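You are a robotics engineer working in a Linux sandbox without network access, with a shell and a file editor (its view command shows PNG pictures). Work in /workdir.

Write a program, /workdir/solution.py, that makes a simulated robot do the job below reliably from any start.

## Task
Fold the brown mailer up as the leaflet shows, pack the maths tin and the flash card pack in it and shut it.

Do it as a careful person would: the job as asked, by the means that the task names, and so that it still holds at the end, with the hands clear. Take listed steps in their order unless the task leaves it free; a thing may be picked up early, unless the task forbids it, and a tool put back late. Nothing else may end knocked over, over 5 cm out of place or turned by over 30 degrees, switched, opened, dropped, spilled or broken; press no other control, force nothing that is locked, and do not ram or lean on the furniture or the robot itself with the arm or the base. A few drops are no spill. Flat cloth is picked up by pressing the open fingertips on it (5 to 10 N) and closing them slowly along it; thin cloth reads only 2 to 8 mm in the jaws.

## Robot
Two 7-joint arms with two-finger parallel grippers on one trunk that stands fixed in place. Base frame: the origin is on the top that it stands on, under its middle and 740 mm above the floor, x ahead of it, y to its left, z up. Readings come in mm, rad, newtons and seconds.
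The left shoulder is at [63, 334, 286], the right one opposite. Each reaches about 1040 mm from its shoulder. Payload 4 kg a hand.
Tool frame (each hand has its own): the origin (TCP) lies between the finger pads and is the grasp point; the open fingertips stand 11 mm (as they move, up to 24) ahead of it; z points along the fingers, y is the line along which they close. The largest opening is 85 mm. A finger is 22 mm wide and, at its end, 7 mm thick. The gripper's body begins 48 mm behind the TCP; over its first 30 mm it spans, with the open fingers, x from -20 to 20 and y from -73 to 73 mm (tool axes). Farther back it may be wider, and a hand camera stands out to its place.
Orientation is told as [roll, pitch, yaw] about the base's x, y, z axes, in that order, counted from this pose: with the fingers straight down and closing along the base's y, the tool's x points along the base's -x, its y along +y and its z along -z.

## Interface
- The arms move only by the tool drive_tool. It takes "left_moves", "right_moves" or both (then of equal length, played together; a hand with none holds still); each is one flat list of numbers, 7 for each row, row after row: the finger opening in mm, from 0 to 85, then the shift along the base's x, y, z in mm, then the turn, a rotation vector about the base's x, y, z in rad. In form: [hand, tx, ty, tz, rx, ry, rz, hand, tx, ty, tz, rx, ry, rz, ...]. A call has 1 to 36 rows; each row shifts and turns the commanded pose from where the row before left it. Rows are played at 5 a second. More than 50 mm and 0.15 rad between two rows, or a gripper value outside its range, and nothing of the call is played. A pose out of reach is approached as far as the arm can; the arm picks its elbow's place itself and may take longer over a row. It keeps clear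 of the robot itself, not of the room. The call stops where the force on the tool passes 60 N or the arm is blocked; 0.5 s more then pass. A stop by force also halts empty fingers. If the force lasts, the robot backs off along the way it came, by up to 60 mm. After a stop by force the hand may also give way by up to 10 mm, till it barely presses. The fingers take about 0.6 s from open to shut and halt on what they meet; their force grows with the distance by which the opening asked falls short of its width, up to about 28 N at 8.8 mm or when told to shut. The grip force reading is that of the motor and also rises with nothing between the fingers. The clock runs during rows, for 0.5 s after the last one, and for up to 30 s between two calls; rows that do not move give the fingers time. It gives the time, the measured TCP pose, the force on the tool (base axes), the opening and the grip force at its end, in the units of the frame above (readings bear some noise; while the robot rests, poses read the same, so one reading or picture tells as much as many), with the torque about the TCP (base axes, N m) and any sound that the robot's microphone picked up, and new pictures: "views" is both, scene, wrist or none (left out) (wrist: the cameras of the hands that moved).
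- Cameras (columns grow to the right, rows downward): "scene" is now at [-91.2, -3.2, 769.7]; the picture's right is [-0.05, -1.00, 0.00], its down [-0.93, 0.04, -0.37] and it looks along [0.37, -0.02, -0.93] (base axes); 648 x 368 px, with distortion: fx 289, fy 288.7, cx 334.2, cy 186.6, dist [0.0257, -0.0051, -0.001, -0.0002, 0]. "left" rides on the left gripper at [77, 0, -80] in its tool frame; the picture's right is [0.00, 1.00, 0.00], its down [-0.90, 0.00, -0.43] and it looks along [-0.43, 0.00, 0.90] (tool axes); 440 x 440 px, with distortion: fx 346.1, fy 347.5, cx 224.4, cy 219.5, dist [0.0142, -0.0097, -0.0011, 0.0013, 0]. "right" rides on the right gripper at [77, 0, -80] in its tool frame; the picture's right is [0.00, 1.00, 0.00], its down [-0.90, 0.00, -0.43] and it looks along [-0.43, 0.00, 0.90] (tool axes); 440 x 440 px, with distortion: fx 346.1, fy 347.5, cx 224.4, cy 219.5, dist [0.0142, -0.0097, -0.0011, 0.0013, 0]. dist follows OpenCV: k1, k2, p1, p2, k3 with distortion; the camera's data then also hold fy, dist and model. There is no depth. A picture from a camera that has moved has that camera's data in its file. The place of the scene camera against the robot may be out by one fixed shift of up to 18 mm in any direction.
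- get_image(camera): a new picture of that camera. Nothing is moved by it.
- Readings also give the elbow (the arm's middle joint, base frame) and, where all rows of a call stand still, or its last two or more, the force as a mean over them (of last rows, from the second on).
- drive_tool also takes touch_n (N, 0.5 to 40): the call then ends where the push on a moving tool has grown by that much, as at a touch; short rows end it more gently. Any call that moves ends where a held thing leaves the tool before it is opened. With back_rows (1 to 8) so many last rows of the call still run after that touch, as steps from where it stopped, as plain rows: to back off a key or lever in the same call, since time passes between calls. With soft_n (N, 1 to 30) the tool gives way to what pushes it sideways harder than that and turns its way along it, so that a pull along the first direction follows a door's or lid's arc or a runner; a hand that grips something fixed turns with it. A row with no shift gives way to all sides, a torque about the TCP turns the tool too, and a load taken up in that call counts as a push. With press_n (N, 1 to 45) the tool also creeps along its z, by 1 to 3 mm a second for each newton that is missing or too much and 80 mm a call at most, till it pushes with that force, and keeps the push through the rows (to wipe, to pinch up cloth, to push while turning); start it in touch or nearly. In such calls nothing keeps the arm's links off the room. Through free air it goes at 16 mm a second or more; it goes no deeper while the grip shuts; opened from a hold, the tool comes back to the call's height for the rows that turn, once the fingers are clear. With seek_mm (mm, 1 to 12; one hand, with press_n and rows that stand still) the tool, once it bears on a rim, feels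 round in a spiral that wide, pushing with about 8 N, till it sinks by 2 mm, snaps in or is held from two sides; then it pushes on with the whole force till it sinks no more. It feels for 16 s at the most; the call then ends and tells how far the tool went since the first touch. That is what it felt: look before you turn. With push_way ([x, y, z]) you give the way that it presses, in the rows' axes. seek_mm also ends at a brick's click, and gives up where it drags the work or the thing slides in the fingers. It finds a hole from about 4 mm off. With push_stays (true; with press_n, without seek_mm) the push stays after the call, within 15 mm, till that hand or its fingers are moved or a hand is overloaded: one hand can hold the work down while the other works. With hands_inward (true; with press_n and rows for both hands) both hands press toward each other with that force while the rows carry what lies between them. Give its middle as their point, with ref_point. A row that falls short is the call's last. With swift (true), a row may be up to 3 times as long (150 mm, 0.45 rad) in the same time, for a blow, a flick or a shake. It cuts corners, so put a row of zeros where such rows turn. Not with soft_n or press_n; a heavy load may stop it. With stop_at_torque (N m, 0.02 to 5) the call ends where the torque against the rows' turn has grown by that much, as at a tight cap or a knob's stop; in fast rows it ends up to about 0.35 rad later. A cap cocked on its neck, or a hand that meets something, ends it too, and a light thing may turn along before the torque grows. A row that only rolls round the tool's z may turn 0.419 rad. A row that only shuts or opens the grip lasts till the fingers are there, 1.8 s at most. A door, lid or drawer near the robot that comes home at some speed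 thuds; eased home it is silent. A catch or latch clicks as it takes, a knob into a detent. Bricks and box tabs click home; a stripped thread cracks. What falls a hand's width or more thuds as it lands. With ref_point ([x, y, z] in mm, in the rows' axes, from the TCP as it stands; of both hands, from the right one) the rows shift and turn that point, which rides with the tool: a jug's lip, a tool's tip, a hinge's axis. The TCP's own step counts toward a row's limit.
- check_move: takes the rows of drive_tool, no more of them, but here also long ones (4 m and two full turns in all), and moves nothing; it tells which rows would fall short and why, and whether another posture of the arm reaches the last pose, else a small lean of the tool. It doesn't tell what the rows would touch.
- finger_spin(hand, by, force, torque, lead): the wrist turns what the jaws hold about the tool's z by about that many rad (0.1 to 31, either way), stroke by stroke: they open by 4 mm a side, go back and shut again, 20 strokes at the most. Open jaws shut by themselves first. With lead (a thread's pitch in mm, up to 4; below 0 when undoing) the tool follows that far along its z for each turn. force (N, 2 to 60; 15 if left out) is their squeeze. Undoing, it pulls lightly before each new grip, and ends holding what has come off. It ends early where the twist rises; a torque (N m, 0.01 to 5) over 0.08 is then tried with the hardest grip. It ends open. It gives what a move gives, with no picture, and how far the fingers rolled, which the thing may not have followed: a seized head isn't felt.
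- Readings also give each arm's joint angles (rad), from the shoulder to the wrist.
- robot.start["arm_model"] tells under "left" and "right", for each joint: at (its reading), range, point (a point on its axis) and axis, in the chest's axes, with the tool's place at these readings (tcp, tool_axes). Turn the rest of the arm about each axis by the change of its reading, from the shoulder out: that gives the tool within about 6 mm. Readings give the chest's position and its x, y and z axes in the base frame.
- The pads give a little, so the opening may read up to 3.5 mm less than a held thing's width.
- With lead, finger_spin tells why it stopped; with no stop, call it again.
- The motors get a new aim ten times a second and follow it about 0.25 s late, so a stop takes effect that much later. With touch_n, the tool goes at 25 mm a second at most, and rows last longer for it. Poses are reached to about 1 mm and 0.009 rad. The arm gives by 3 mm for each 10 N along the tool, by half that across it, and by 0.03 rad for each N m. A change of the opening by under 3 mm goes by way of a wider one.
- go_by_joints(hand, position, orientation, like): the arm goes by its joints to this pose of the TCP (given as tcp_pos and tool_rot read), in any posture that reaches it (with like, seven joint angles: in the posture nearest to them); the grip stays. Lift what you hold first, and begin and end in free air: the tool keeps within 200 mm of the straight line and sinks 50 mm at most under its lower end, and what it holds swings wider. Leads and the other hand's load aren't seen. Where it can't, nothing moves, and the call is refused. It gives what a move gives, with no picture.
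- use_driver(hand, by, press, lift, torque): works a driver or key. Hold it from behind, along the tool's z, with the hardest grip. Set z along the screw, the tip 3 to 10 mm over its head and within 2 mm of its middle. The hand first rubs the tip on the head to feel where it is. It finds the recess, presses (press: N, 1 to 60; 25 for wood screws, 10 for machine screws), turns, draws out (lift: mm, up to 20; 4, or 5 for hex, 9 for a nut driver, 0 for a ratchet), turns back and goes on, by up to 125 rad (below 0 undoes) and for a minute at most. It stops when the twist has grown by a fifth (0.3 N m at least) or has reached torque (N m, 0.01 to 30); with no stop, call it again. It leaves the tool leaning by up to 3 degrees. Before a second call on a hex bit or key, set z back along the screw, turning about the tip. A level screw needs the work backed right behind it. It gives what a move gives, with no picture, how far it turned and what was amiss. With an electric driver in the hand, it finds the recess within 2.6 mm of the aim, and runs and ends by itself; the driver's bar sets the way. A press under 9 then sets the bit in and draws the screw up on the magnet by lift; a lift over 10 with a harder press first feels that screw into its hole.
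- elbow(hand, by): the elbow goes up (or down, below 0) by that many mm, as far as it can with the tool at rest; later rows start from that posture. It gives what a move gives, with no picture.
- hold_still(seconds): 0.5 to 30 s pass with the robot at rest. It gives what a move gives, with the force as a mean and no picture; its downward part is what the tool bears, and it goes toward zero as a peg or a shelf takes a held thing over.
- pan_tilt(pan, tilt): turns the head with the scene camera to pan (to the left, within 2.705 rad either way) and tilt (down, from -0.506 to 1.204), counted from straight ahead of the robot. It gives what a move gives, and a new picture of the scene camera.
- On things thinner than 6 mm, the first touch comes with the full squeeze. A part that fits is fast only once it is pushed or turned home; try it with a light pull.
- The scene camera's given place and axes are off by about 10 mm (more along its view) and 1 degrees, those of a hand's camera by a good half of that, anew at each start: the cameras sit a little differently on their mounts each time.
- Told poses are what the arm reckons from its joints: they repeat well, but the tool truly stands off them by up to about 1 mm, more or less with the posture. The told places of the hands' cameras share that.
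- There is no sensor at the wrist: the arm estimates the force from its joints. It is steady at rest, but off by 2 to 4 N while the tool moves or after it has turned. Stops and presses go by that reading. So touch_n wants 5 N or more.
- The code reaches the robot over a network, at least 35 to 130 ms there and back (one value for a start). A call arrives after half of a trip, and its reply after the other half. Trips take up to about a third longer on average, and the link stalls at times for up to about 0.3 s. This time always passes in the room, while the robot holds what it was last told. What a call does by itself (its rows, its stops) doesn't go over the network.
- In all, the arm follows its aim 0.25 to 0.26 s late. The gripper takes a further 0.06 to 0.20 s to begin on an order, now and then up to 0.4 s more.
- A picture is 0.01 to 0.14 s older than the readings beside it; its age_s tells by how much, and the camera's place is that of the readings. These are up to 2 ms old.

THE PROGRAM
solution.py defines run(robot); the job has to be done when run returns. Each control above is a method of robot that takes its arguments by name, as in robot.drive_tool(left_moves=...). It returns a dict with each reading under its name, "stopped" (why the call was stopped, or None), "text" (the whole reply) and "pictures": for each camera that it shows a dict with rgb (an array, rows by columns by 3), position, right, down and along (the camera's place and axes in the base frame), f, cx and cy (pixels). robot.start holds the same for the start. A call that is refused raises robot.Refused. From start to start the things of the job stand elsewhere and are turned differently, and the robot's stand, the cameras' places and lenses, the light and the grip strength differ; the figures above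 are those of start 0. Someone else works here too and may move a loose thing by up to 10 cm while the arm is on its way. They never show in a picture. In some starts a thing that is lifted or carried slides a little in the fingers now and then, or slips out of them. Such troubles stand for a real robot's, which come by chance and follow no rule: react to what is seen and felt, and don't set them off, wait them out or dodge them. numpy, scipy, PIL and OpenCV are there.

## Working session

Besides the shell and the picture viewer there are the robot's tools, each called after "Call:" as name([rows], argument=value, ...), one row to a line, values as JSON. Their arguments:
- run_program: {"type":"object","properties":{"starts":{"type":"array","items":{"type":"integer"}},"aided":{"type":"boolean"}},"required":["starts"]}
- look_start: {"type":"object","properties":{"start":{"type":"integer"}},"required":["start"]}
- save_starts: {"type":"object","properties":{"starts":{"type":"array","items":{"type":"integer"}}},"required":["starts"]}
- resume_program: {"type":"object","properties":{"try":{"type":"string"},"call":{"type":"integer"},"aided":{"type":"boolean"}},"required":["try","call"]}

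Start 0 reads:
clock: 0.0
left_tcp_pos: [542.4, -38.8, 325.7]
left_tool_rot: [-0.002, 0.0, 0.0]
left_contact_force: [0.0, 0.0, 0.0]
left_ft_torque: [0.0, 0.0, 0.0]
left_width: 85.0
left_grasp_force: 0.1
left_joint angles: [0.599, 0.791, -0.171, 0.621, 0.122, 1.735, 2.442]
left_elbow: [309.1, 165.8, 583.1]
right_tcp_pos: [430.5, -597.4, 292.2]
right_tool_rot: [0.0, 0.0, 0.0]
right_contact_force: [0.0, 0.0, 0.0]
right_ft_torque: [0.0, 0.0, 0.0]
right_width: 85.0
right_grasp_force: 0.1
right_joint angles: [-0.372, 0.377, 0.375, 1.457, -0.14, 1.335, -2.386]
right_elbow: [204.1, -393.1, 675.9]
chest position: [-0.0, -0.1, 285.8]
chest axes: [[1.0, -0.0002, 0.0], [0.0002, 1.0, 0.0], [0.0, 0.0, 1.0]]
head pan, tilt: [-0.047, 1.192]
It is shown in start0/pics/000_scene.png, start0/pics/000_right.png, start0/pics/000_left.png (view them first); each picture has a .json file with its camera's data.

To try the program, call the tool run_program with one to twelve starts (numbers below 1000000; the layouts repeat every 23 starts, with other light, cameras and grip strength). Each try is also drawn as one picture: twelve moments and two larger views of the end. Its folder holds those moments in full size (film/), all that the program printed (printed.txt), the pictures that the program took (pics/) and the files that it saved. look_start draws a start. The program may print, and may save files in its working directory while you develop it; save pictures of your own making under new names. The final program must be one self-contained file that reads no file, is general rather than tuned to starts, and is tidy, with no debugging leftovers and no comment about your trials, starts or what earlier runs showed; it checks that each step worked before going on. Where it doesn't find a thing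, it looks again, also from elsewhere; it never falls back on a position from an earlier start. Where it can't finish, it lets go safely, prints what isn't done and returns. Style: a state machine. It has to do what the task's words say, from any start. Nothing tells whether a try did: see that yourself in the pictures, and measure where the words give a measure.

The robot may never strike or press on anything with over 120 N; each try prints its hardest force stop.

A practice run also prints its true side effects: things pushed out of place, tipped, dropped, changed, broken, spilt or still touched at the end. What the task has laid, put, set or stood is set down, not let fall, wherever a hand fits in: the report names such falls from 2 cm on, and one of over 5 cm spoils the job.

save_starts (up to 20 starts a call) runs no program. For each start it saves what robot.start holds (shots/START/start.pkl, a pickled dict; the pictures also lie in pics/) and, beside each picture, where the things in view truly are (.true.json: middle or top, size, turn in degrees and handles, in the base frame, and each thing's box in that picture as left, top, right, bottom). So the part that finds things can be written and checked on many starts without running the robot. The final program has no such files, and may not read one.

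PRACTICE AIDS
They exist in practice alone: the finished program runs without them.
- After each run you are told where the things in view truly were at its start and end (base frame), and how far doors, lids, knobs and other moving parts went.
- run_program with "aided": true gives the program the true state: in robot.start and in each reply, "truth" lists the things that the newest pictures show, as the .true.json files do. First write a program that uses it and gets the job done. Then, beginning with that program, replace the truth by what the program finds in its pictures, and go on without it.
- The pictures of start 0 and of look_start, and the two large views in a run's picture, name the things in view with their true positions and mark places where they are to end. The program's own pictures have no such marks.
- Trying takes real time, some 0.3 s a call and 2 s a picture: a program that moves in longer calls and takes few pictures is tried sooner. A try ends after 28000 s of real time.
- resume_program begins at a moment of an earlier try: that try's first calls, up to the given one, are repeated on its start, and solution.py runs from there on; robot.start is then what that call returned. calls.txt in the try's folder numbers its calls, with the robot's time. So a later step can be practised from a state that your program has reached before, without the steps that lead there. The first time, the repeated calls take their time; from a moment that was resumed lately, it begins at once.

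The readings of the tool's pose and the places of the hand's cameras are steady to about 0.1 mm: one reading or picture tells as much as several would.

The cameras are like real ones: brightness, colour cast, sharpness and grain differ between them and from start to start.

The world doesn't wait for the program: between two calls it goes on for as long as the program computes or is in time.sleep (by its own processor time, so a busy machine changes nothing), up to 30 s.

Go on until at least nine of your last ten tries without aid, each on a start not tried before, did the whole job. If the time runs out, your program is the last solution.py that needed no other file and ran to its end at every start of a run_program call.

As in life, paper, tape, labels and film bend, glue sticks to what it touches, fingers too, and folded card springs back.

```bash
cd /workdir; ls -laR . | head -50; cat start0/pics/*.json; nproc; free -g; python3 -c "import cv2, scipy, numpy; print(cv2.__version__, scipy.__version__, numpy.__version__)"
```

```text
.:
total 16
drwxr-xr-x  4 agent agent 4096 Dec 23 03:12 .
drwxr-xr-x 22 root  root  4096 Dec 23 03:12 ..
drwxr-xr-x  2 agent agent 4096 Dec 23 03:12 pics
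drwxr-xr-x  3 agent agent 4096 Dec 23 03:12 start0

./pics:
total 8
drwxr-xr-x 2 agent agent 4096 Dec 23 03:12 .
drwxr-xr-x 4 agent agent 4096 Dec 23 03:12 ..

./start0:
total 12
drwxr-xr-x 3 agent agent 4096 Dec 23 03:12 .
drwxr-xr-x 4 agent agent 4096 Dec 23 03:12 ..
drwxr-xr-x 2 agent agent 4096 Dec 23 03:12 pics

./start0/pics:
total 688
drwxr-xr-x 2 agent agent   4096 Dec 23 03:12 .
drwxr-xr-x 3 agent agent   4096 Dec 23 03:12 ..
-rw-r--r-- 1 agent agent    273 Jan  1  1970 000_left.json
-rw-r--r-- 1 agent agent 214180 Jan  1  1970 000_left.png
-rw-r--r-- 1 agent agent    271 Jan  1  1970 000_right.json
-rw-r--r-- 1 agent agent 198929 Jan  1  1970 000_right.png
-rw-r--r-- 1 agent agent    273 Jan  1  1970 000_scene.json
-rw-r--r-- 1 agent agent 266146 Jan  1  1970 000_scene.png
{"position": [464.8, -38.9, 405.1], "right": [-0.0004, 1.0, -0.0012], "down": [0.9023, 0.0009, 0.4311], "along": [0.4311, -0.0009, -0.9023], "f": 346.1, "cx": 224.4, "cy": 219.5, "fy": 347.5, "dist": [0.0142, -0.0097, -0.0011, 0.0013, 0], "model": "radial", "age_s": 0.034}{"position": [352.8, -597.5, 372.6], "right": [0.0001, 1.0, 0.001], "down": [0.9026, -0.0005, 0.4305], "along": [0.4305, 0.0009, -0.9026], "f": 346.1, "cx": 224.4, "cy": 219.5, "fy": 347.5, "dist": [0.0142, -0.0097, -0.0011, 0.0013, 0], "model": "radial", "age_s": 0.036}{"position": [-91.2, -3.2, 769.7], "right": [-0.0474, -0.9989, 0.0], "down": [-0.9278, 0.044, -0.3705], "along": [0.3701, -0.0176, -0.9288], "f": 289.0, "cx": 334.2, "cy": 186.6, "fy": 288.7, "dist": [0.0257, -0.0051, -0.001, -0.0002, 0], "model": "radial", "age_s": 0.027}2
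               total        used        free      shared  buff/cache   available
Mem:               3           0           3           0           0           3
Swap:              0           0           0
4.12.0 1.16.1 2.3.5
```

View /workdir/start0/pics/000_scene.png

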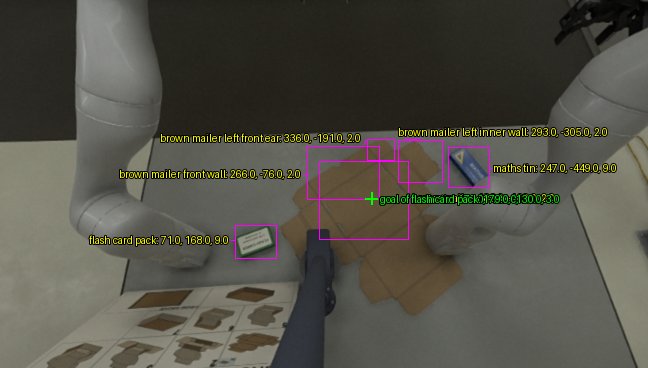

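View /workdir/start0/pics/000_right.png

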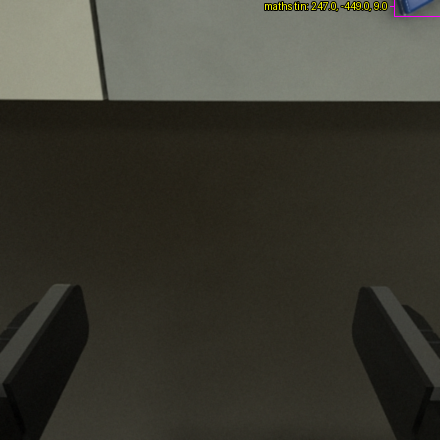

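View /workdir/start0/pics/000_left.png

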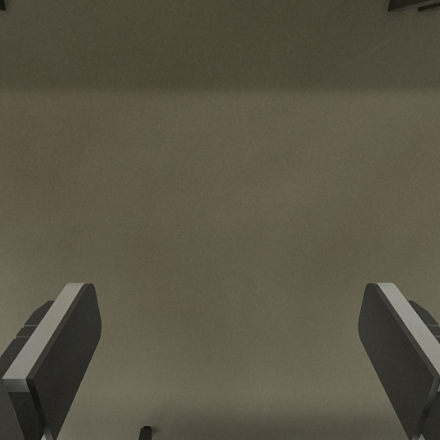

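Call:
save_starts(starts=[0,1,2,3,4,5,6,7,8,9,10,11,12,13,14,15,16,17,18,19])

```text
shots/0: start.pkl, pics/000_scene.true.json, pics/000_right.true.json, pics/000_left.true.json
shots/1: start.pkl, pics/000_scene.true.json, pics/000_right.true.json, pics/000_left.true.json
shots/2: start.pkl, pics/000_scene.true.json, pics/000_right.true.json, pics/000_left.true.json
shots/3: start.pkl, pics/000_scene.true.json, pics/000_right.true.json, pics/000_left.true.json
shots/4: start.pkl, pics/000_scene.true.json, pics/000_right.true.json, pics/000_left.true.json
shots/5: start.pkl, pics/000_scene.true.json, pics/000_right.true.json, pics/000_left.true.json
shots/6: start.pkl, pics/000_scene.true.json, pics/000_right.true.json, pics/000_left.true.json
shots/7: start.pkl, pics/000_scene.true.json, pics/000_right.true.json, pics/000_left.true.json
shots/8: start.pkl, pics/000_scene.true.json, pics/000_right.true.json, pics/000_left.true.json
shots/9: start.pkl, pics/000_scene.true.json, pics/000_right.true.json, pics/000_left.true.json
shots/10: start.pkl, pics/000_scene.true.json, pics/000_right.true.json, pics/000_left.true.json
shots/11: start.pkl, pics/000_scene.true.json, pics/000_right.true.json, pics/000_left.true.json
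shots/12: start.pkl, pics/000_scene.true.json, pics/000_right.true.json, pics/000_left.true.json
shots/13: start.pkl, pics/000_scene.true.json, pics/000_right.true.json, pics/000_left.true.json
shots/14: start.pkl, pics/000_scene.true.json, pics/000_right.true.json, pics/000_left.true.json
shots/15: start.pkl, pics/000_scene.true.json, pics/000_right.true.json, pics/000_left.true.json
shots/16: start.pkl, pics/000_scene.true.json, pics/000_right.true.json, pics/000_left.true.json
shots/17: start.pkl, pics/000_scene.true.json, pics/000_right.true.json, pics/000_left.true.json
shots/18: start.pkl, pics/000_scene.true.json, pics/000_right.true.json, pics/000_left.true.json
shots/19: start.pkl, pics/000_scene.true.json, pics/000_right.true.json, pics/000_left.true.json
```

Call:
save_starts(starts=[20,21,22])

```text
shots/20: start.pkl, pics/000_scene.true.json, pics/000_right.true.json, pics/000_left.true.json
shots/21: start.pkl, pics/000_scene.true.json, pics/000_right.true.json, pics/000_left.true.json
shots/22: start.pkl, pics/000_scene.true.json, pics/000_right.true.json, pics/000_left.true.json
```

Call:
look_start(start=0)

```text
clock: 0.0
left_tcp_pos: [542.4, -38.8, 325.7]
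left_tool_rot: [-0.002, 0.0, 0.0]
left_contact_force: [0.0, 0.0, 0.0]
left_ft_torque: [0.0, 0.0, 0.0]
left_width: 85.0
left_grasp_force: 0.1
left_joint angles: [0.599, 0.791, -0.171, 0.621, 0.122, 1.735, 2.442]
left_elbow: [309.1, 165.8, 583.1]
right_tcp_pos: [430.5, -597.4, 292.2]
right_tool_rot: [0.0, 0.0, 0.0]
right_contact_force: [0.0, 0.0, 0.0]
right_ft_torque: [0.0, 0.0, 0.0]
right_width: 85.0
right_grasp_force: 0.1
right_joint angles: [-0.372, 0.377, 0.375, 1.457, -0.14, 1.335, -2.386]
right_elbow: [204.1, -393.1, 675.9]
chest position: [-0.0, -0.1, 285.8]
chest axes: [[1.0, -0.0002, 0.0], [0.0002, 1.0, 0.0], [0.0, 0.0, 1.0]]
head pan, tilt: [-0.047, 1.192]
pictures: runs/003_start0/pics/000_scene.png, runs/003_start0/pics/000_right.png, runs/003_start0/pics/000_left.png
```

```bash
cd /workdir; cat shots/0/pics/000_scene.true.json; echo; cat shots/1/pics/000_scene.true.json; echo; python3 -c "
import pickle
d=pickle.load(open('shots/0/start.pkl','rb'))
for k,v in d.items():
    if k!='pictures': print(k,':',v)
for k,v in d['pictures'].items():
    print(k,{a:(b if a!='rgb' else b.shape) for a,b in v.items()})
"
```

```text
{"time_s": 0.0, "things": [{"name": "brown mailer", "centre": [183.0, -128.0, 2.0], "size": [216.0, 133.0, 3.0], "yaw": 122.0, "tilt": 0, "foot_top_z": [0.0, 3.0], "box": [319, 161, 408, 239]}, {"name": "maths tin", "centre": [247.0, -449.0, 9.0], "size": [150.0, 54.0, 17.0], "yaw": -152.0, "tilt": 0, "foot_top_z": [0.0, 17.0], "box": [448, 147, 489, 187]}, {"name": "brown mailer inside", "top": [179.0, -130.0, 3.0], "size": [172.0, 106.0], "yaw": 122.0}, {"name": "flash card pack", "centre": [71.0, 168.0, 9.0], "size": [90.0, 56.0, 18.0], "yaw": 109.0, "tilt": 0, "foot_top_z": [0.0, 18.0], "box": [235, 225, 276, 258]}, {"name": "brown mailer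 left front ear", "centre": [336.0, -191.0, 2.0], "handles": [[346.0, -214.0, 2.0]], "moves": "turns", "axis": [-0.85, -0.53, 0.0], "pivot": [322.0, -165.0, 2.0], "now": -0.0, "shut_open": [90.0, 0.0], "box": [367, 139, 394, 160]}, {"name": "brown mailer front wall", "centre": [266.0, -76.0, 2.0], "moves": "turns", "axis": [0.53, -0.85, 0.0], "pivot": [239.0, -93.0, 2.0], "now": 0.0, "shut_open": [90.0, 0.0], "box": [307, 146, 379, 199]}, {"name": "brown mailer left inner wall", "centre": [293.0, -305.0, 2.0], "handles": [[306.0, -325.0, 2.0]], "moves": "turns", "axis": [-0.85, -0.53, 0.0], "pivot": [277.0, -279.0, 2.0], "now": 0.0, "shut_open": [90.0, 0.0], "box": [398, 140, 442, 182]}]}
{"time_s": 0.0, "things": [{"name": "brown mailer", "centre": [222.0, -74.0, 2.0], "size": [216.0, 133.0, 3.0], "yaw": 107.0, "tilt": 0, "foot_top_z": [0.0, 3.0], "box": [316, 157, 399, 216]}, {"name": "maths tin", "centre": [261.0, -404.0, 9.0], "size": [150.0, 54.0, 17.0], "yaw": -168.0, "tilt": 0, "foot_top_z": [0.0, 17.0], "box": [451, 150, 488, 200]}, {"name": "brown mailer inside", "top": [218.0, -75.0, 3.0], "size": [172.0, 106.0], "yaw": 107.0}, {"name": "flash card pack", "centre": [247.0, 367.0, 9.0], "size": [90.0, 56.0, 18.0], "yaw": 128.0, "tilt": 0, "foot_top_z": [0.0, 18.0], "box": [187, 157, 226, 190]}, {"name": "brown mailer right front ear", "centre": [275.0, 83.0, 2.0], "handles": [[264.0, 105.0, 2.0]], "moves": "turns", "axis": [0.96, 0.29, 0.0], "pivot": [286.0, 55.0, 2.0], "now": -0.0, "shut_open": [90.0, 0.0], "box": [293, 157, 316, 178]}, {"name": "brown mailer left front ear", "centre": [353.0, -175.0, 2.0], "handles": [[357.0, -200.0, 2.0]], "moves": "turns", "axis": [-0.96, -0.29, 0.0], "pivot": [346.0, -146.0, 2.0], "now": -0.0, "shut_open": [90.0, 0.0], "box":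 [376, 139, 401, 157]}, {"name": "brown mailer front wall", "centre": [315.0, -46.0, 2.0], "moves": "turns", "axis": [0.29, -0.96, 0.0], "pivot": [285.0, -55.0, 2.0], "now": 0.0, "shut_open": [90.0, 0.0], "box": [311, 140, 383, 174]}, {"name": "brown mailer left inner wall", "centre": [282.0, -274.0, 2.0], "handles": [[289.0, -296.0, 2.0]], "moves": "turns", "axis": [-0.96, -0.29, 0.0], "pivot": [273.0, -245.0, 2.0], "now": 0.0, "shut_open": [90.0, 0.0], "box": [406, 148, 441, 190]}, {"name": "brown mailer left wall top", "centre": [272.0, -241.0, 2.0], "moves": "turns", "axis": [-0.96, -0.29, 0.0], "pivot": [271.0, -238.0, 2.0], "now": 0.0, "shut_open": [90.0, 0.0], "box": [404, 152, 421, 190]}, {"name": "brown mailer left outer wall", "centre": [262.0, -208.0, 2.0], "moves": "turns", "axis": [-0.96, -0.29, 0.0], "pivot": [253.0, -178.0, 2.0], "now": 0.0, "shut_open": [90.0, 0.0], "box": [384, 152, 420, 196]}, {"name": "brown mailer right outer wall", "centre": [181.0, 60.0, 2.0], "moves": "turns", "axis": [0.96, 0.29, 0.0], "pivot": [190.0, 30.0, 2.0], "now": 0.0, "shut_open": [90.0, 0.0], "box": [294, 174, 327, 222]}, {"name": "brown mailer right wall top", "centre": [171.0, 93.0, 2.0], "moves": "turns", "axis": [0.96, 0.29, 0.0], "pivot": [172.0, 90.0, 2.0], "now": 0.0, "shut_open": [90.0, 0.0], "box": [293, 180, 305, 221]}, {"name": "brown mailer right inner wall", "centre": [161.0, 126.0, 2.0], "handles": [[154.0, 148.0, 2.0]], "moves": "turns", "axis": [0.96, 0.29, 0.0], "pivot": [170.0, 96.0, 2.0], "now": 0.0, "shut_open": [90.0, 0.0], "box": [272, 181, 303, 226]}, {"name": "brown mailer left back ear", "centre": [168.0, -231.0, 2.0], "handles": [[179.0, -253.0, 2.0]], "moves": "turns", "axis": [-0.96, -0.29, 0.0], "pivot": [157.0, -203.0, 2.0], "now": 0.0, "shut_open":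 [90.0, 0.0], "box": [398, 192, 424, 216]}]}
stopped : None
text : clock: 0.0
left_tcp_pos: [542.4, -38.8, 325.7]
left_tool_rot: [-0.002, 0.0, 0.0]
left_contact_force: [0.0, 0.0, 0.0]
left_ft_torque: [0.0, 0.0, 0.0]
left_width: 85.0
left_grasp_force: 0.1
left_joint angles: [0.599, 0.791, -0.171, 0.621, 0.122, 1.735, 2.442]
left_elbow: [309.1, 165.8, 583.1]
right_tcp_pos: [430.5, -597.4, 292.2]
right_tool_rot: [0.0, 0.0, 0.0]
right_contact_force: [0.0, 0.0, 0.0]
right_ft_torque: [0.0, 0.0, 0.0]
right_width: 85.0
right_grasp_force: 0.1
right_joint angles: [-0.372, 0.377, 0.375, 1.457, -0.14, 1.335, -2.386]
right_elbow: [204.1, -393.1, 675.9]
chest position: [-0.0, -0.1, 285.8]
chest axes: [[1.0, -0.0002, 0.0], [0.0002, 1.0, 0.0], [0.0, 0.0, 1.0]]
head pan, tilt: [-0.047, 1.192]
clock : 0.0
left_tcp_pos : [542.4, -38.8, 325.7]
left_tool_rot : [-0.002, 0.0, 0.0]
left_contact_force : [0.0, 0.0, 0.0]
left_ft_torque : [0.0, 0.0, 0.0]
left_width : 85.0
left_grasp_force : 0.1
left_joint angles : [0.599, 0.791, -0.171, 0.621, 0.122, 1.735, 2.442]
left_elbow : [309.1, 165.8, 583.1]
right_tcp_pos : [430.5, -597.4, 292.2]
right_tool_rot : [0.0, 0.0, 0.0]
right_contact_force : [0.0, 0.0, 0.0]
right_ft_torque : [0.0, 0.0, 0.0]
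right_width : 85.0
right_grasp_force : 0.1
right_joint angles : [-0.372, 0.377, 0.375, 1.457, -0.14, 1.335, -2.386]
right_elbow : [204.1, -393.1, 675.9]
chest position : [-0.0, -0.1, 285.8]
chest axes : [[1.0, -0.0002, 0.0], [0.0002, 1.0, 0.0], [0.0, 0.0, 1.0]]
head pan, tilt : [-0.047, 1.192]
arm_model : {'left': {'at': [0.59847, 0.79029, -0.17139, 0.62134, 0.122, 1.73468, 2.44154], 'range': [[-3.05433, 3.05433], [-2.19911, 2.19911], [-3.05433, 3.05433], [0.03491, 2.53073], [-3.05433, 3.05433], [-2.04204, 2.04204], [-3.05433, 3.05433]], 'point': [[60.0, 330.0, -128.3], [63.0, 334.4, 0.0], [190.1, 255.5, 148.1], [309.5, 166.5, 296.9], [462.6, 29.4, 331.9], [542.5, -38.0, 349.3], [542.4, -38.5, 181.9]], 'axis': [[0.0, 0.0, -1.0], [0.5634, 0.8262, 0.0], [0.5871, -0.4004, 0.7036], [0.6544, 0.7464, -0.1212], [0.7548, -0.635, 0.1645], [0.6439, 0.7651, -0.0012], [0.0003, -0.0018, -1.0]], 'slides': [False, False, False, False, False, False, False], 'tcp': [542.4, -38.7, 39.8], 'tool_axes': [[-1.0, -0.0004, -0.0003], [-0.0004, 1.0, -0.0018], [0.0003, -0.0018, -1.0]]}, 'right': {'at': [-0.3721, 0.37664, 0.37612, 1.45665, -0.13928, 1.335, -2.38499], 'range': [[-3.05433, 3.05433], [-2.19911, 2.19911], [-3.05433, 3.05433], [0.03491, 2.53073], [-3.05433, 3.05433], [-2.04204, 2.04204], [-3.05433, 3.05433]], 'point': [[60.0, -330.0, -128.3], [58.0, -335.0, 0.0], [127.8, -369.1, 195.7], [204.1, -392.5, 390.4], [355.6, -526.9, 340.8], [430.6, -597.5, 316.0], [430.7, -597.3, 148.6]], 'axis': [[0.0, 0.0, 1.0], [0.3636, 0.9316, 0.0], [-0.3427, 0.1337, -0.9299], [0.6563, 0.7423, -0.1351], [-0.7068, 0.6675, 0.234], [0.6866, 0.7271, -0.0002], [0.0004, -0.0001, 1.0]], 'slides': [False, False, False, False, False, False, False], 'tcp': [430.6, -597.3, 6.5], 'tool_axes': [[-1.0, 0.0002, 0.0004],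 [0.0002, 1.0, 0.0001], [-0.0004, 0.0001, -1.0]]}}
scene {'position': array([-91.2,  -3.2, 769.7]), 'right': array([-0.0474, -0.9989,  0.    ]), 'down': array([-0.9278,  0.044 , -0.3705]), 'along': array([ 0.3701, -0.0176, -0.9288]), 'f': 289.0, 'cx': 334.2, 'cy': 186.6, 'fy': 288.7, 'dist': array([ 0.0257, -0.0051, -0.001 , -0.0002,  0.    ]), 'model': 'radial', 'age_s': 0.027, 'rgb': (368, 648, 3)}
right {'position': array([ 352.8, -597.5,  372.6]), 'right': array([1.e-04, 1.e+00, 1.e-03]), 'down': array([ 9.026e-01, -5.000e-04,  4.305e-01]), 'along': array([ 4.305e-01,  9.000e-04, -9.026e-01]), 'f': 346.1, 'cx': 224.4, 'cy': 219.5, 'fy': 347.5, 'dist': array([ 0.0142, -0.0097, -0.0011,  0.0013,  0.    ]), 'model': 'radial', 'age_s': 0.036, 'rgb': (440, 440, 3)}
left {'position': array([464.8, -38.9, 405.1]), 'right': array([-4.0e-04,  1.0e+00, -1.2e-03]), 'down': array([9.023e-01, 9.000e-04, 4.311e-01]), 'along': array([ 4.311e-01, -9.000e-04, -9.023e-01]), 'f': 346.1, 'cx': 224.4, 'cy': 219.5, 'fy': 347.5, 'dist': array([ 0.0142, -0.0097, -0.0011,  0.0013,  0.    ]), 'model': 'radial', 'age_s': 0.034, 'rgb': (440, 440, 3)}
```

```bash
cd /workdir; python3 -c "
import pickle, numpy as np, cv2
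ims=[]
for s in range(23):
    d=pickle.load(open(f'shots/{s}/start.pkl','rb'))
    im=np.ascontiguousarray(d['pictures']['scene']['rgb'][:,:,::-1])
    cv2.putText(im,str(s),(5,20),0,0.7,(0,255,255),2)
    ims.append(im)
ims.append(ims[0]*0)
for j in range(2):
    cv2.imwrite(f'pics/m{j}.png',np.vstack([np.hstack(ims[12*j+3*i:12*j+3*i+3]) for i in range(4)]))
"
```

```text
(no output)
```

View /workdir/pics/m0.png

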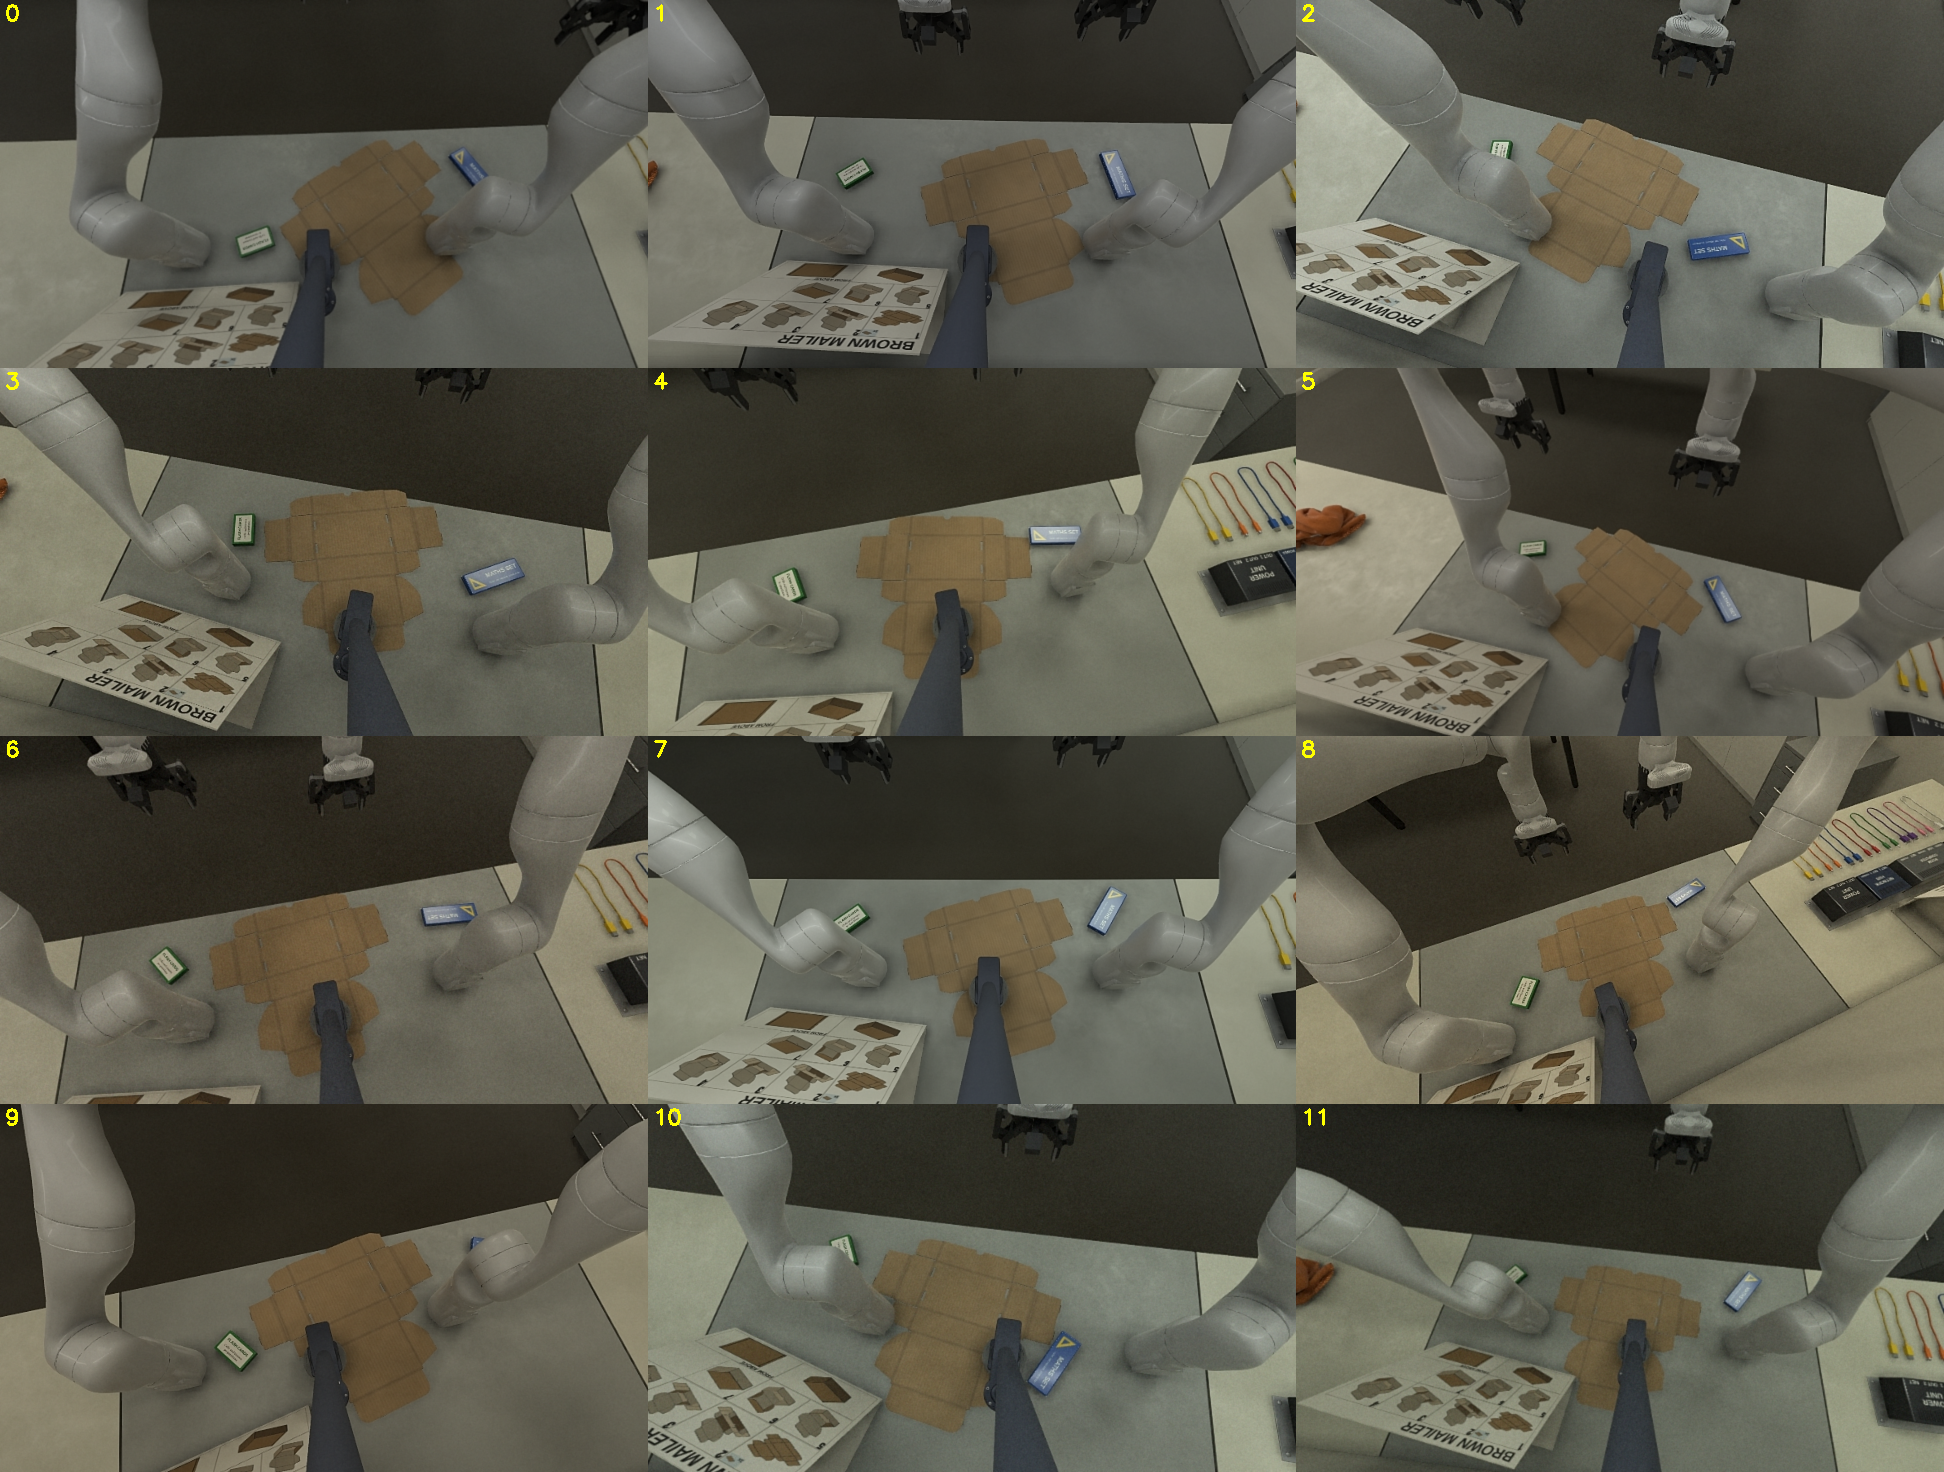

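View /workdir/pics/m1.png

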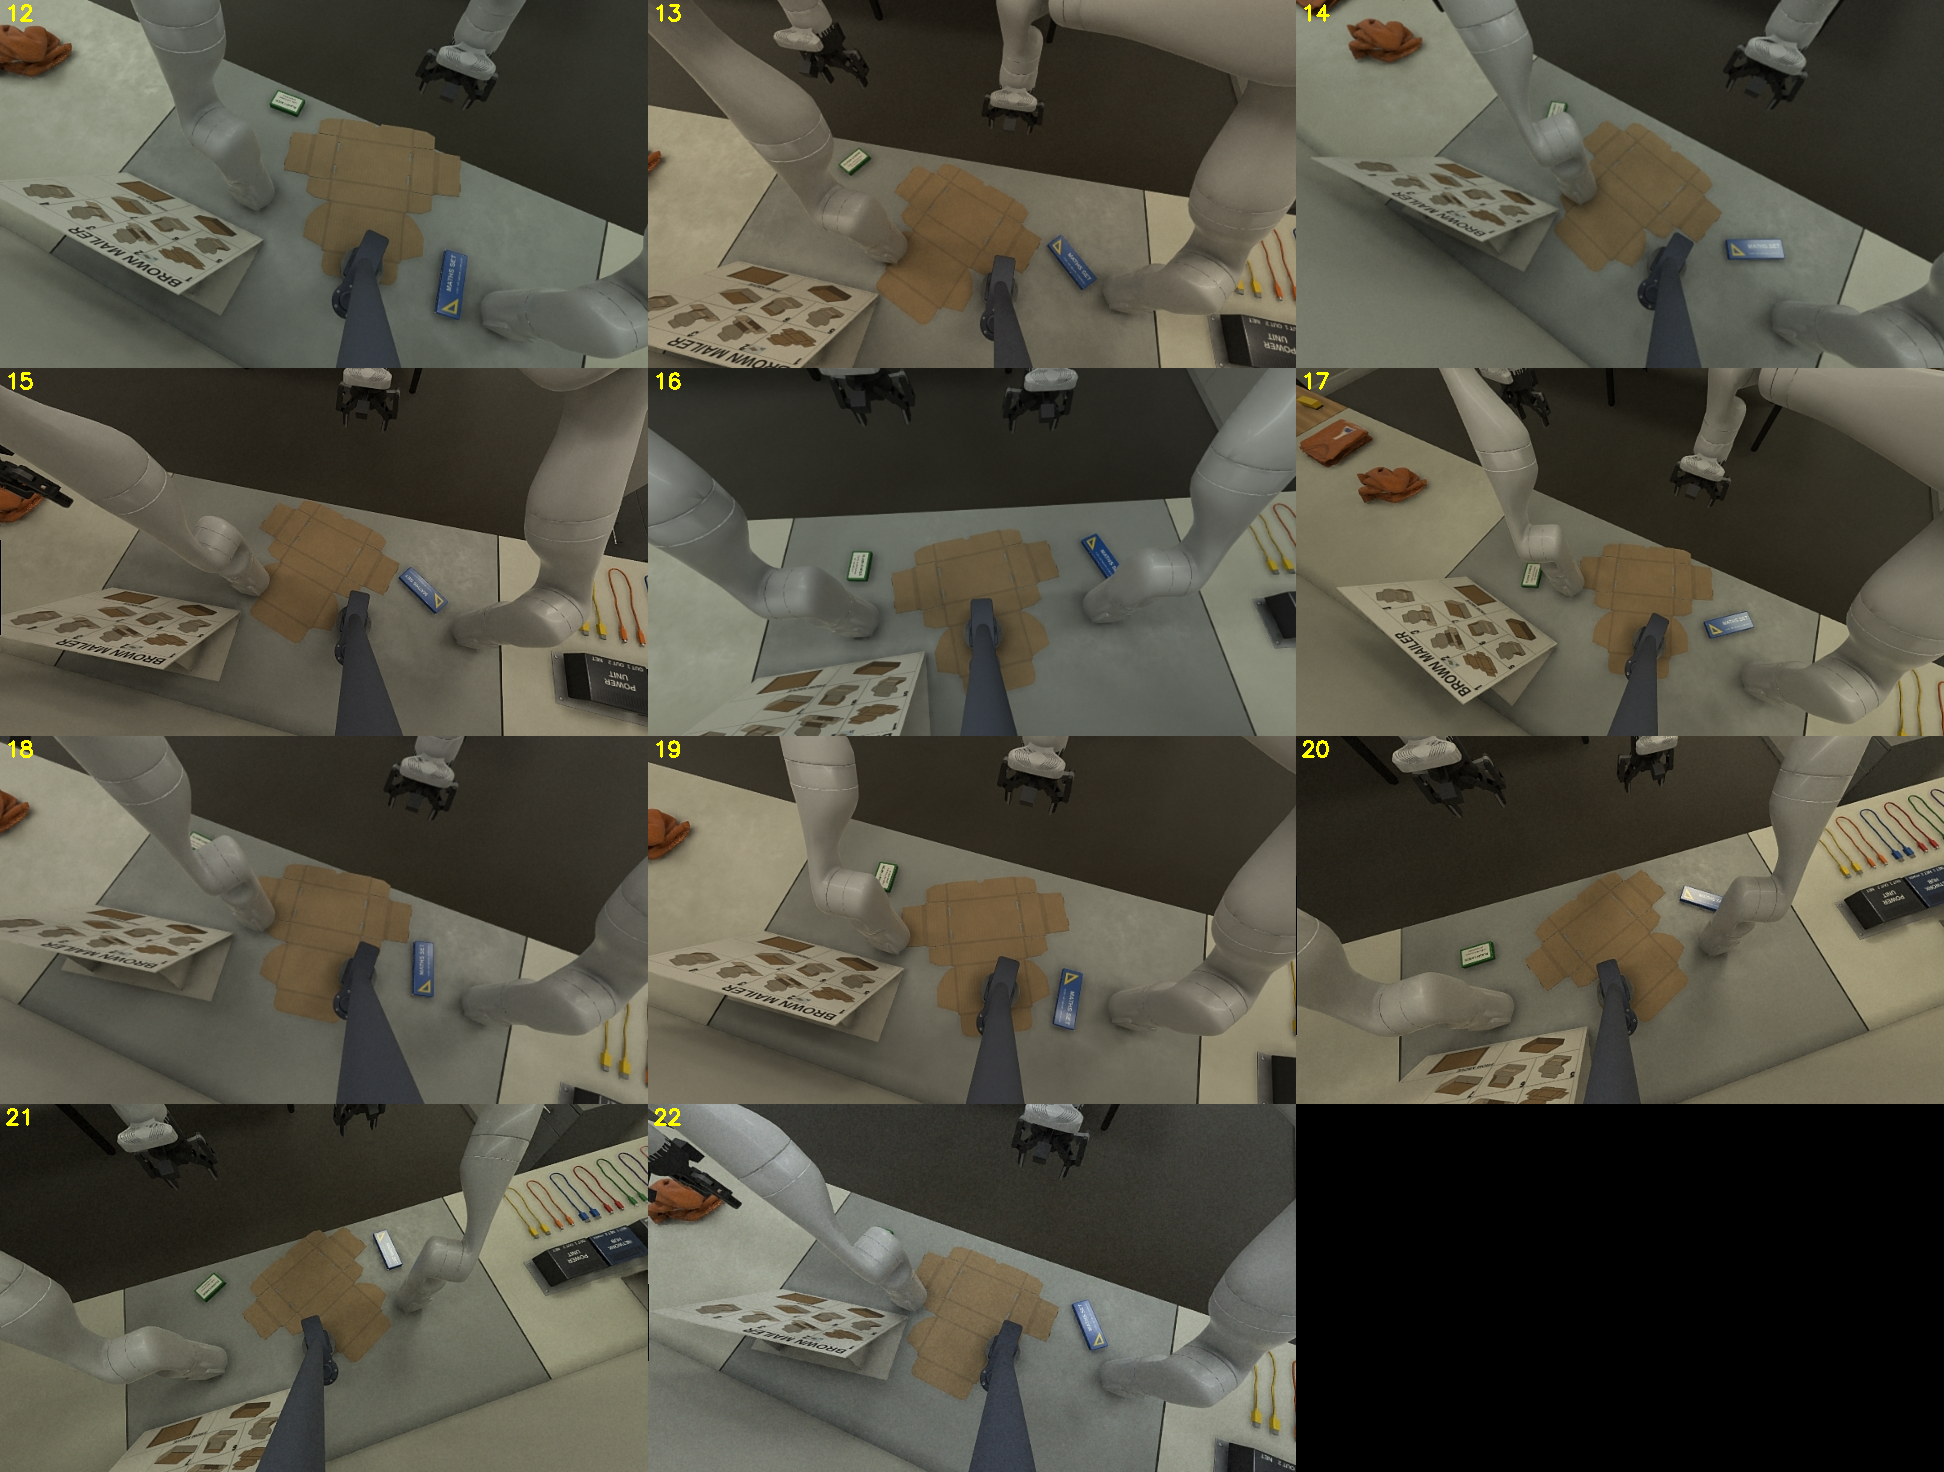

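```bash
cd /workdir; python3 -c "
import json,pickle
names=set()
for s in range(23):
    th={}
    for c in ['scene','left','right']:
        for t in json.load(open(f'shots/{s}/pics/000_{c}.true.json'))['things']:
            th[t['name']]=t; names.add(t['name'])
    d=pickle.load(open(f'shots/{s}/start.pkl','rb'))
    print(s,[(n[:5],th[n]['centre'],th[n]['size'],th[n]['yaw']) for n in ['brown mailer','maths tin','flash card pack'] if n in th], th.get('brown mailer inside',{}).get('size'))
    print('    ',d['left_tcp_pos'],d['right_tcp_pos'],d['head pan, tilt'],d['chest position'],d['pictures']['scene']['position'])
print(sorted(names))
"
```

```text
0 [('brown', [183.0, -128.0, 2.0], [216.0, 133.0, 3.0], 122.0), ('maths', [247.0, -449.0, 9.0], [150.0, 54.0, 17.0], -152.0), ('flash', [71.0, 168.0, 9.0], [90.0, 56.0, 18.0], 109.0)] [172.0, 106.0]
     [542.4, -38.8, 325.7] [430.5, -597.4, 292.2] [-0.047, 1.192] [-0.0, -0.1, 285.8] [-91.2  -3.2 769.7]
1 [('brown', [222.0, -74.0, 2.0], [216.0, 133.0, 3.0], 107.0), ('maths', [261.0, -404.0, 9.0], [150.0, 54.0, 17.0], -168.0), ('flash', [247.0, 367.0, 9.0], [90.0, 56.0, 18.0], 128.0)] [172.0, 106.0]
     [449.3, 97.2, 275.4] [469.9, -272.7, 300.0] [0.021, 1.201] [0.0, 0.1, 285.8] [-92.1   1.4 769.2]
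2 [('brown', [272.0, 168.0, 2.0], [216.0, 133.0, 3.0], 78.0), ('maths', [133.0, -154.0, 9.0], [150.0, 54.0, 17.0], 113.0), ('flash', [221.0, 508.0, 9.0], [90.0, 56.0, 18.0], 16.0)] [172.0, 106.0]
     [394.4, 450.6, 337.0] [374.6, 32.4, 310.5] [0.29, 1.171] [0.0, -0.2, 286.1] [-91.9  20.3 771.2]
3 [('brown', [257.0, 50.0, 2.0], [216.0, 133.0, 3.0], 107.0), ('maths', [205.0, -326.0, 9.0], [150.0, 54.0, 17.0], -59.0), ('flash', [205.0, 343.0, 9.0], [90.0, 56.0, 18.0], 14.0)] [172.0, 106.0]
     [442.7, 316.7, 313.5] [534.6, -98.4, 236.6] [0.202, 1.201] [0.0, 0.0, 285.7] [-93.5  13.7 769.1]
4 [('brown', [196.0, -13.0, 2.0], [216.0, 133.0, 3.0], 78.0), ('maths', [194.0, -336.0, 9.0], [150.0, 54.0, 17.0], -101.0), ('flash', [193.0, 400.0, 9.0], [90.0, 56.0, 18.0], -164.0)] [172.0, 106.0]
     [473.1, 266.7, 321.5] [500.5, -212.0, 298.9] [-0.194, 1.201] [0.1, 0.1, 285.9] [-93.4 -13.  769.1]
5 [('brown', [256.0, 94.0, 2.0], [216.0, 133.0, 3.0], 65.0), ('maths', [249.0, -200.0, 9.0], [150.0, 54.0, 17.0], -146.0), ('flash', [255.0, 473.0, 9.0], [90.0, 56.0, 18.0], -67.0)] [172.0, 106.0]
     [469.8, 489.5, 268.9] [375.4, -25.4, 329.0] [0.265, 1.063] [-0.0, -0.0, 285.9] [-81.1  21.4 779.4]
6 [('brown', [211.0, 50.0, 2.0], [216.0, 133.0, 3.0], 96.0), ('maths', [217.0, -380.0, 9.0], [150.0, 54.0, 17.0], 85.0), ('flash', [216.0, 397.0, 9.0], [90.0, 56.0, 18.0], -144.0)] [172.0, 106.0]
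     [476.6, 261.3, 284.2] [446.0, -112.1, 238.8] [-0.192, 1.157] [-0.1, -0.2, 285.8] [-89.  -13.9 772.2]
7 [('brown', [158.0, 3.0, 2.0], [216.0, 133.0, 3.0], 106.0), ('maths', [240.0, -347.0, 9.0], [150.0, 54.0, 17.0], 147.0), ('flash', [207.0, 407.0, 9.0], [90.0, 56.0, 18.0], -49.0)] [172.0, 106.0]
     [459.7, 290.3, 282.6] [500.0, -213.8, 288.1] [0.007, 1.201] [-0.1, -0.0, 285.9] [-9.210e+01  4.000e-01  7.692e+02]
8 [('brown', [257.0, -74.0, 2.0], [216.0, 133.0, 3.0], 87.0), ('maths', [307.0, -410.0, 9.0], [150.0, 54.0, 17.0], 103.0), ('flash', [168.0, 232.0, 9.0], [90.0, 56.0, 18.0], 145.0)] [172.0, 106.0]
     [459.4, 16.0, 232.4] [375.1, -264.8, 333.9] [-0.379, 1.098] [0.2, -0.1, 285.8] [-87.2 -29.1 776.7]
9 [('brown', [167.0, -82.0, 2.0], [216.0, 133.0, 3.0], 101.0), ('maths', [177.0, -522.0, 9.0], [150.0, 54.0, 17.0], 64.0), ('flash', [74.0, 208.0, 9.0], [90.0, 56.0, 18.0], -142.0)] [172.0, 106.0]
     [540.4, -58.9, 307.9] [61.5, -677.0, 334.1] [-0.244, 1.25] [0.0, -0.1, 285.7] [-99.4 -15.1 765.9]
10 [('brown', [147.0, 118.0, 2.0], [216.0, 133.0, 3.0], 81.0), ('maths', [7.0, -119.0, 9.0], [150.0, 54.0, 17.0], 150.0), ('flash', [218.0, 460.0, 9.0], [90.0, 56.0, 18.0], -151.0)] [172.0, 106.0]
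     [495.4, 553.9, 240.2] [376.3, 5.4, 263.3] [0.147, 1.251] [-0.0, -0.1, 285.7] [-98.4   9.1 765.7]
11 [('brown', [140.0, 35.0, 2.0], [216.0, 133.0, 3.0], 85.0), ('maths', [235.0, -346.0, 9.0], [150.0, 54.0, 17.0], 144.0), ('flash', [189.0, 441.0, 9.0], [90.0, 56.0, 18.0], -34.0)] [172.0, 106.0]
     [187.8, 782.3, 249.2] [456.0, -54.7, 277.3] [0.119, 1.222] [-0.0, -0.1, 285.7] [-94.8   7.7 767.7]
12 [('brown', [277.0, 90.0, 2.0], [216.0, 133.0, 3.0], 107.0), ('maths', [68.0, -205.0, 9.0], [150.0, 54.0, 17.0], 10.0), ('flash', [339.0, 395.0, 9.0], [90.0, 56.0, 18.0], 94.0)] [172.0, 106.0]
     [434.0, 412.5, 296.7] [376.0, -0.7, 231.3] [0.461, 1.201] [-0.1, 0.0, 285.7] [-99.2  30.2 769.1]
13 [('brown', [202.0, 140.0, 2.0], [216.0, 133.0, 3.0], 68.0), ('maths', [118.0, -191.0, 9.0], [150.0, 54.0, 17.0], -135.0), ('flash', [313.0, 550.0, 9.0], [90.0, 56.0, 18.0], -28.0)] [172.0, 106.0]
     [399.5, 484.3, 288.1] [373.2, 45.7, 243.6] [0.206, 1.108] [-0.1, 0.1, 285.7] [-84.4  15.8 775.8]
14 [('brown', [205.0, 183.0, 2.0], [216.0, 133.0, 3.0], 80.0), ('maths', [174.0, -182.0, 9.0], [150.0, 54.0, 17.0], -56.0), ('flash', [229.0, 561.0, 9.0], [90.0, 56.0, 18.0], 25.0)] [172.0, 106.0]
     [209.3, 781.5, 282.4] [373.8, 42.8, 288.9] [0.583, 1.201] [-0.1, 0.1, 285.7] [-103.3   37.4  769.1]
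15 [('brown', [234.0, 136.0, 2.0], [216.0, 133.0, 3.0], 73.0), ('maths', [150.0, -188.0, 9.0], [150.0, 54.0, 17.0], 54.0), ('flash', [174.0, 518.0, 9.0], [90.0, 56.0, 18.0], -172.0)] [172.0, 106.0]
     [62.5, 676.9, 335.0] [452.9, 79.1, 301.5] [0.236, 1.185] [0.1, -0.0, 285.8] [-92.5  16.3 770.1]
16 [('brown', [171.0, 14.0, 2.0], [216.0, 133.0, 3.0], 100.0), ('maths', [202.0, -367.0, 9.0], [150.0, 54.0, 17.0], -158.0), ('flash', [217.0, 353.0, 9.0], [90.0, 56.0, 18.0], 176.0)] [172.0, 106.0]
     [421.2, 184.7, 338.4] [437.1, -142.9, 287.0] [-0.066, 1.178] [0.0, 0.1, 285.9] [-90.   -4.6 770.7]
17 [('brown', [199.0, 106.0, 2.0], [216.0, 133.0, 3.0], 112.0), ('maths', [172.0, -207.0, 9.0], [150.0, 54.0, 17.0], -49.0), ('flash', [20.0, 466.0, 9.0], [90.0, 56.0, 18.0], 25.0)] [172.0, 106.0]
     [415.0, 627.1, 302.9] [372.2, 56.6, 278.9] [0.473, 1.112] [-0.0, 0.2, 285.8] [-91.4  35.1 775.6]
18 [('brown', [162.0, 145.0, 2.0], [216.0, 133.0, 3.0], 101.0), ('maths', [93.0, -162.0, 9.0], [150.0, 54.0, 17.0], 15.0), ('flash', [203.0, 611.0, 9.0], [90.0, 56.0, 18.0], -95.0)] [172.0, 106.0]
     [166.7, 661.9, 318.9] [375.6, 27.4, 243.0] [0.393, 1.241] [0.0, -0.0, 285.8] [-101.2   24.4  766.5]
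19 [('brown', [191.0, 99.0, 2.0], [216.0, 133.0, 3.0], 113.0), ('maths', [40.0, -178.0, 9.0], [150.0, 54.0, 17.0], -178.0), ('flash', [227.0, 430.0, 9.0], [90.0, 56.0, 18.0], 7.0)] [172.0, 106.0]
     [535.5, 564.9, 235.5] [371.7, 54.4, 291.5] [0.304, 1.227] [-0.2, -0.0, 285.7] [-97.9  19.6 767.4]
20 [('brown', [219.0, -6.0, 2.0], [216.0, 133.0, 3.0], 114.0), ('maths', [195.0, -356.0, 9.0], [150.0, 54.0, 17.0], -128.0), ('flash', [234.0, 364.0, 9.0], [90.0, 56.0, 18.0], 91.0)] [172.0, 106.0]
     [431.9, 158.6, 331.2] [486.6, -241.9, 233.8] [-0.307, 1.201] [-0.1, 0.2, 285.7] [-95.3 -20.5 769.1]
21 [('brown', [236.0, -24.0, 2.0], [216.0, 133.0, 3.0], 117.0), ('maths', [250.0, -328.0, 9.0], [150.0, 54.0, 17.0], 180.0), ('flash', [307.0, 299.0, 9.0], [90.0, 56.0, 18.0], 122.0)] [172.0, 106.0]
     [431.4, 159.1, 320.0] [548.8, -307.0, 247.1] [-0.316, 1.201] [-0.0, 0.0, 285.9] [-95.4 -21.2 769.2]
22 [('brown', [154.0, 121.0, 2.0], [216.0, 133.0, 3.0], 87.0), ('maths', [179.0, -219.0, 9.0], [150.0, 54.0, 17.0], 36.0), ('flash', [201.0, 528.0, 9.0], [90.0, 56.0, 18.0], -179.0)] [172.0, 106.0]
     [64.3, 801.7, 244.4] [370.1, 67.1, 337.7] [0.368, 1.208] [0.1, 0.0, 285.8] [-97.3  24.2 768.7]
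['brown mailer', 'brown mailer back wall', 'brown mailer front wall', 'brown mailer inside', 'brown mailer left back ear', 'brown mailer left front ear', 'brown mailer left inner wall', 'brown mailer left lid wing', 'brown mailer left outer wall', 'brown mailer left wall top', 'brown mailer lid', 'brown mailer right back ear', 'brown mailer right front ear', 'brown mailer right inner wall', 'brown mailer right outer wall', 'brown mailer right wall top', 'flash card pack', 'leaflet', 'maths tin']
```

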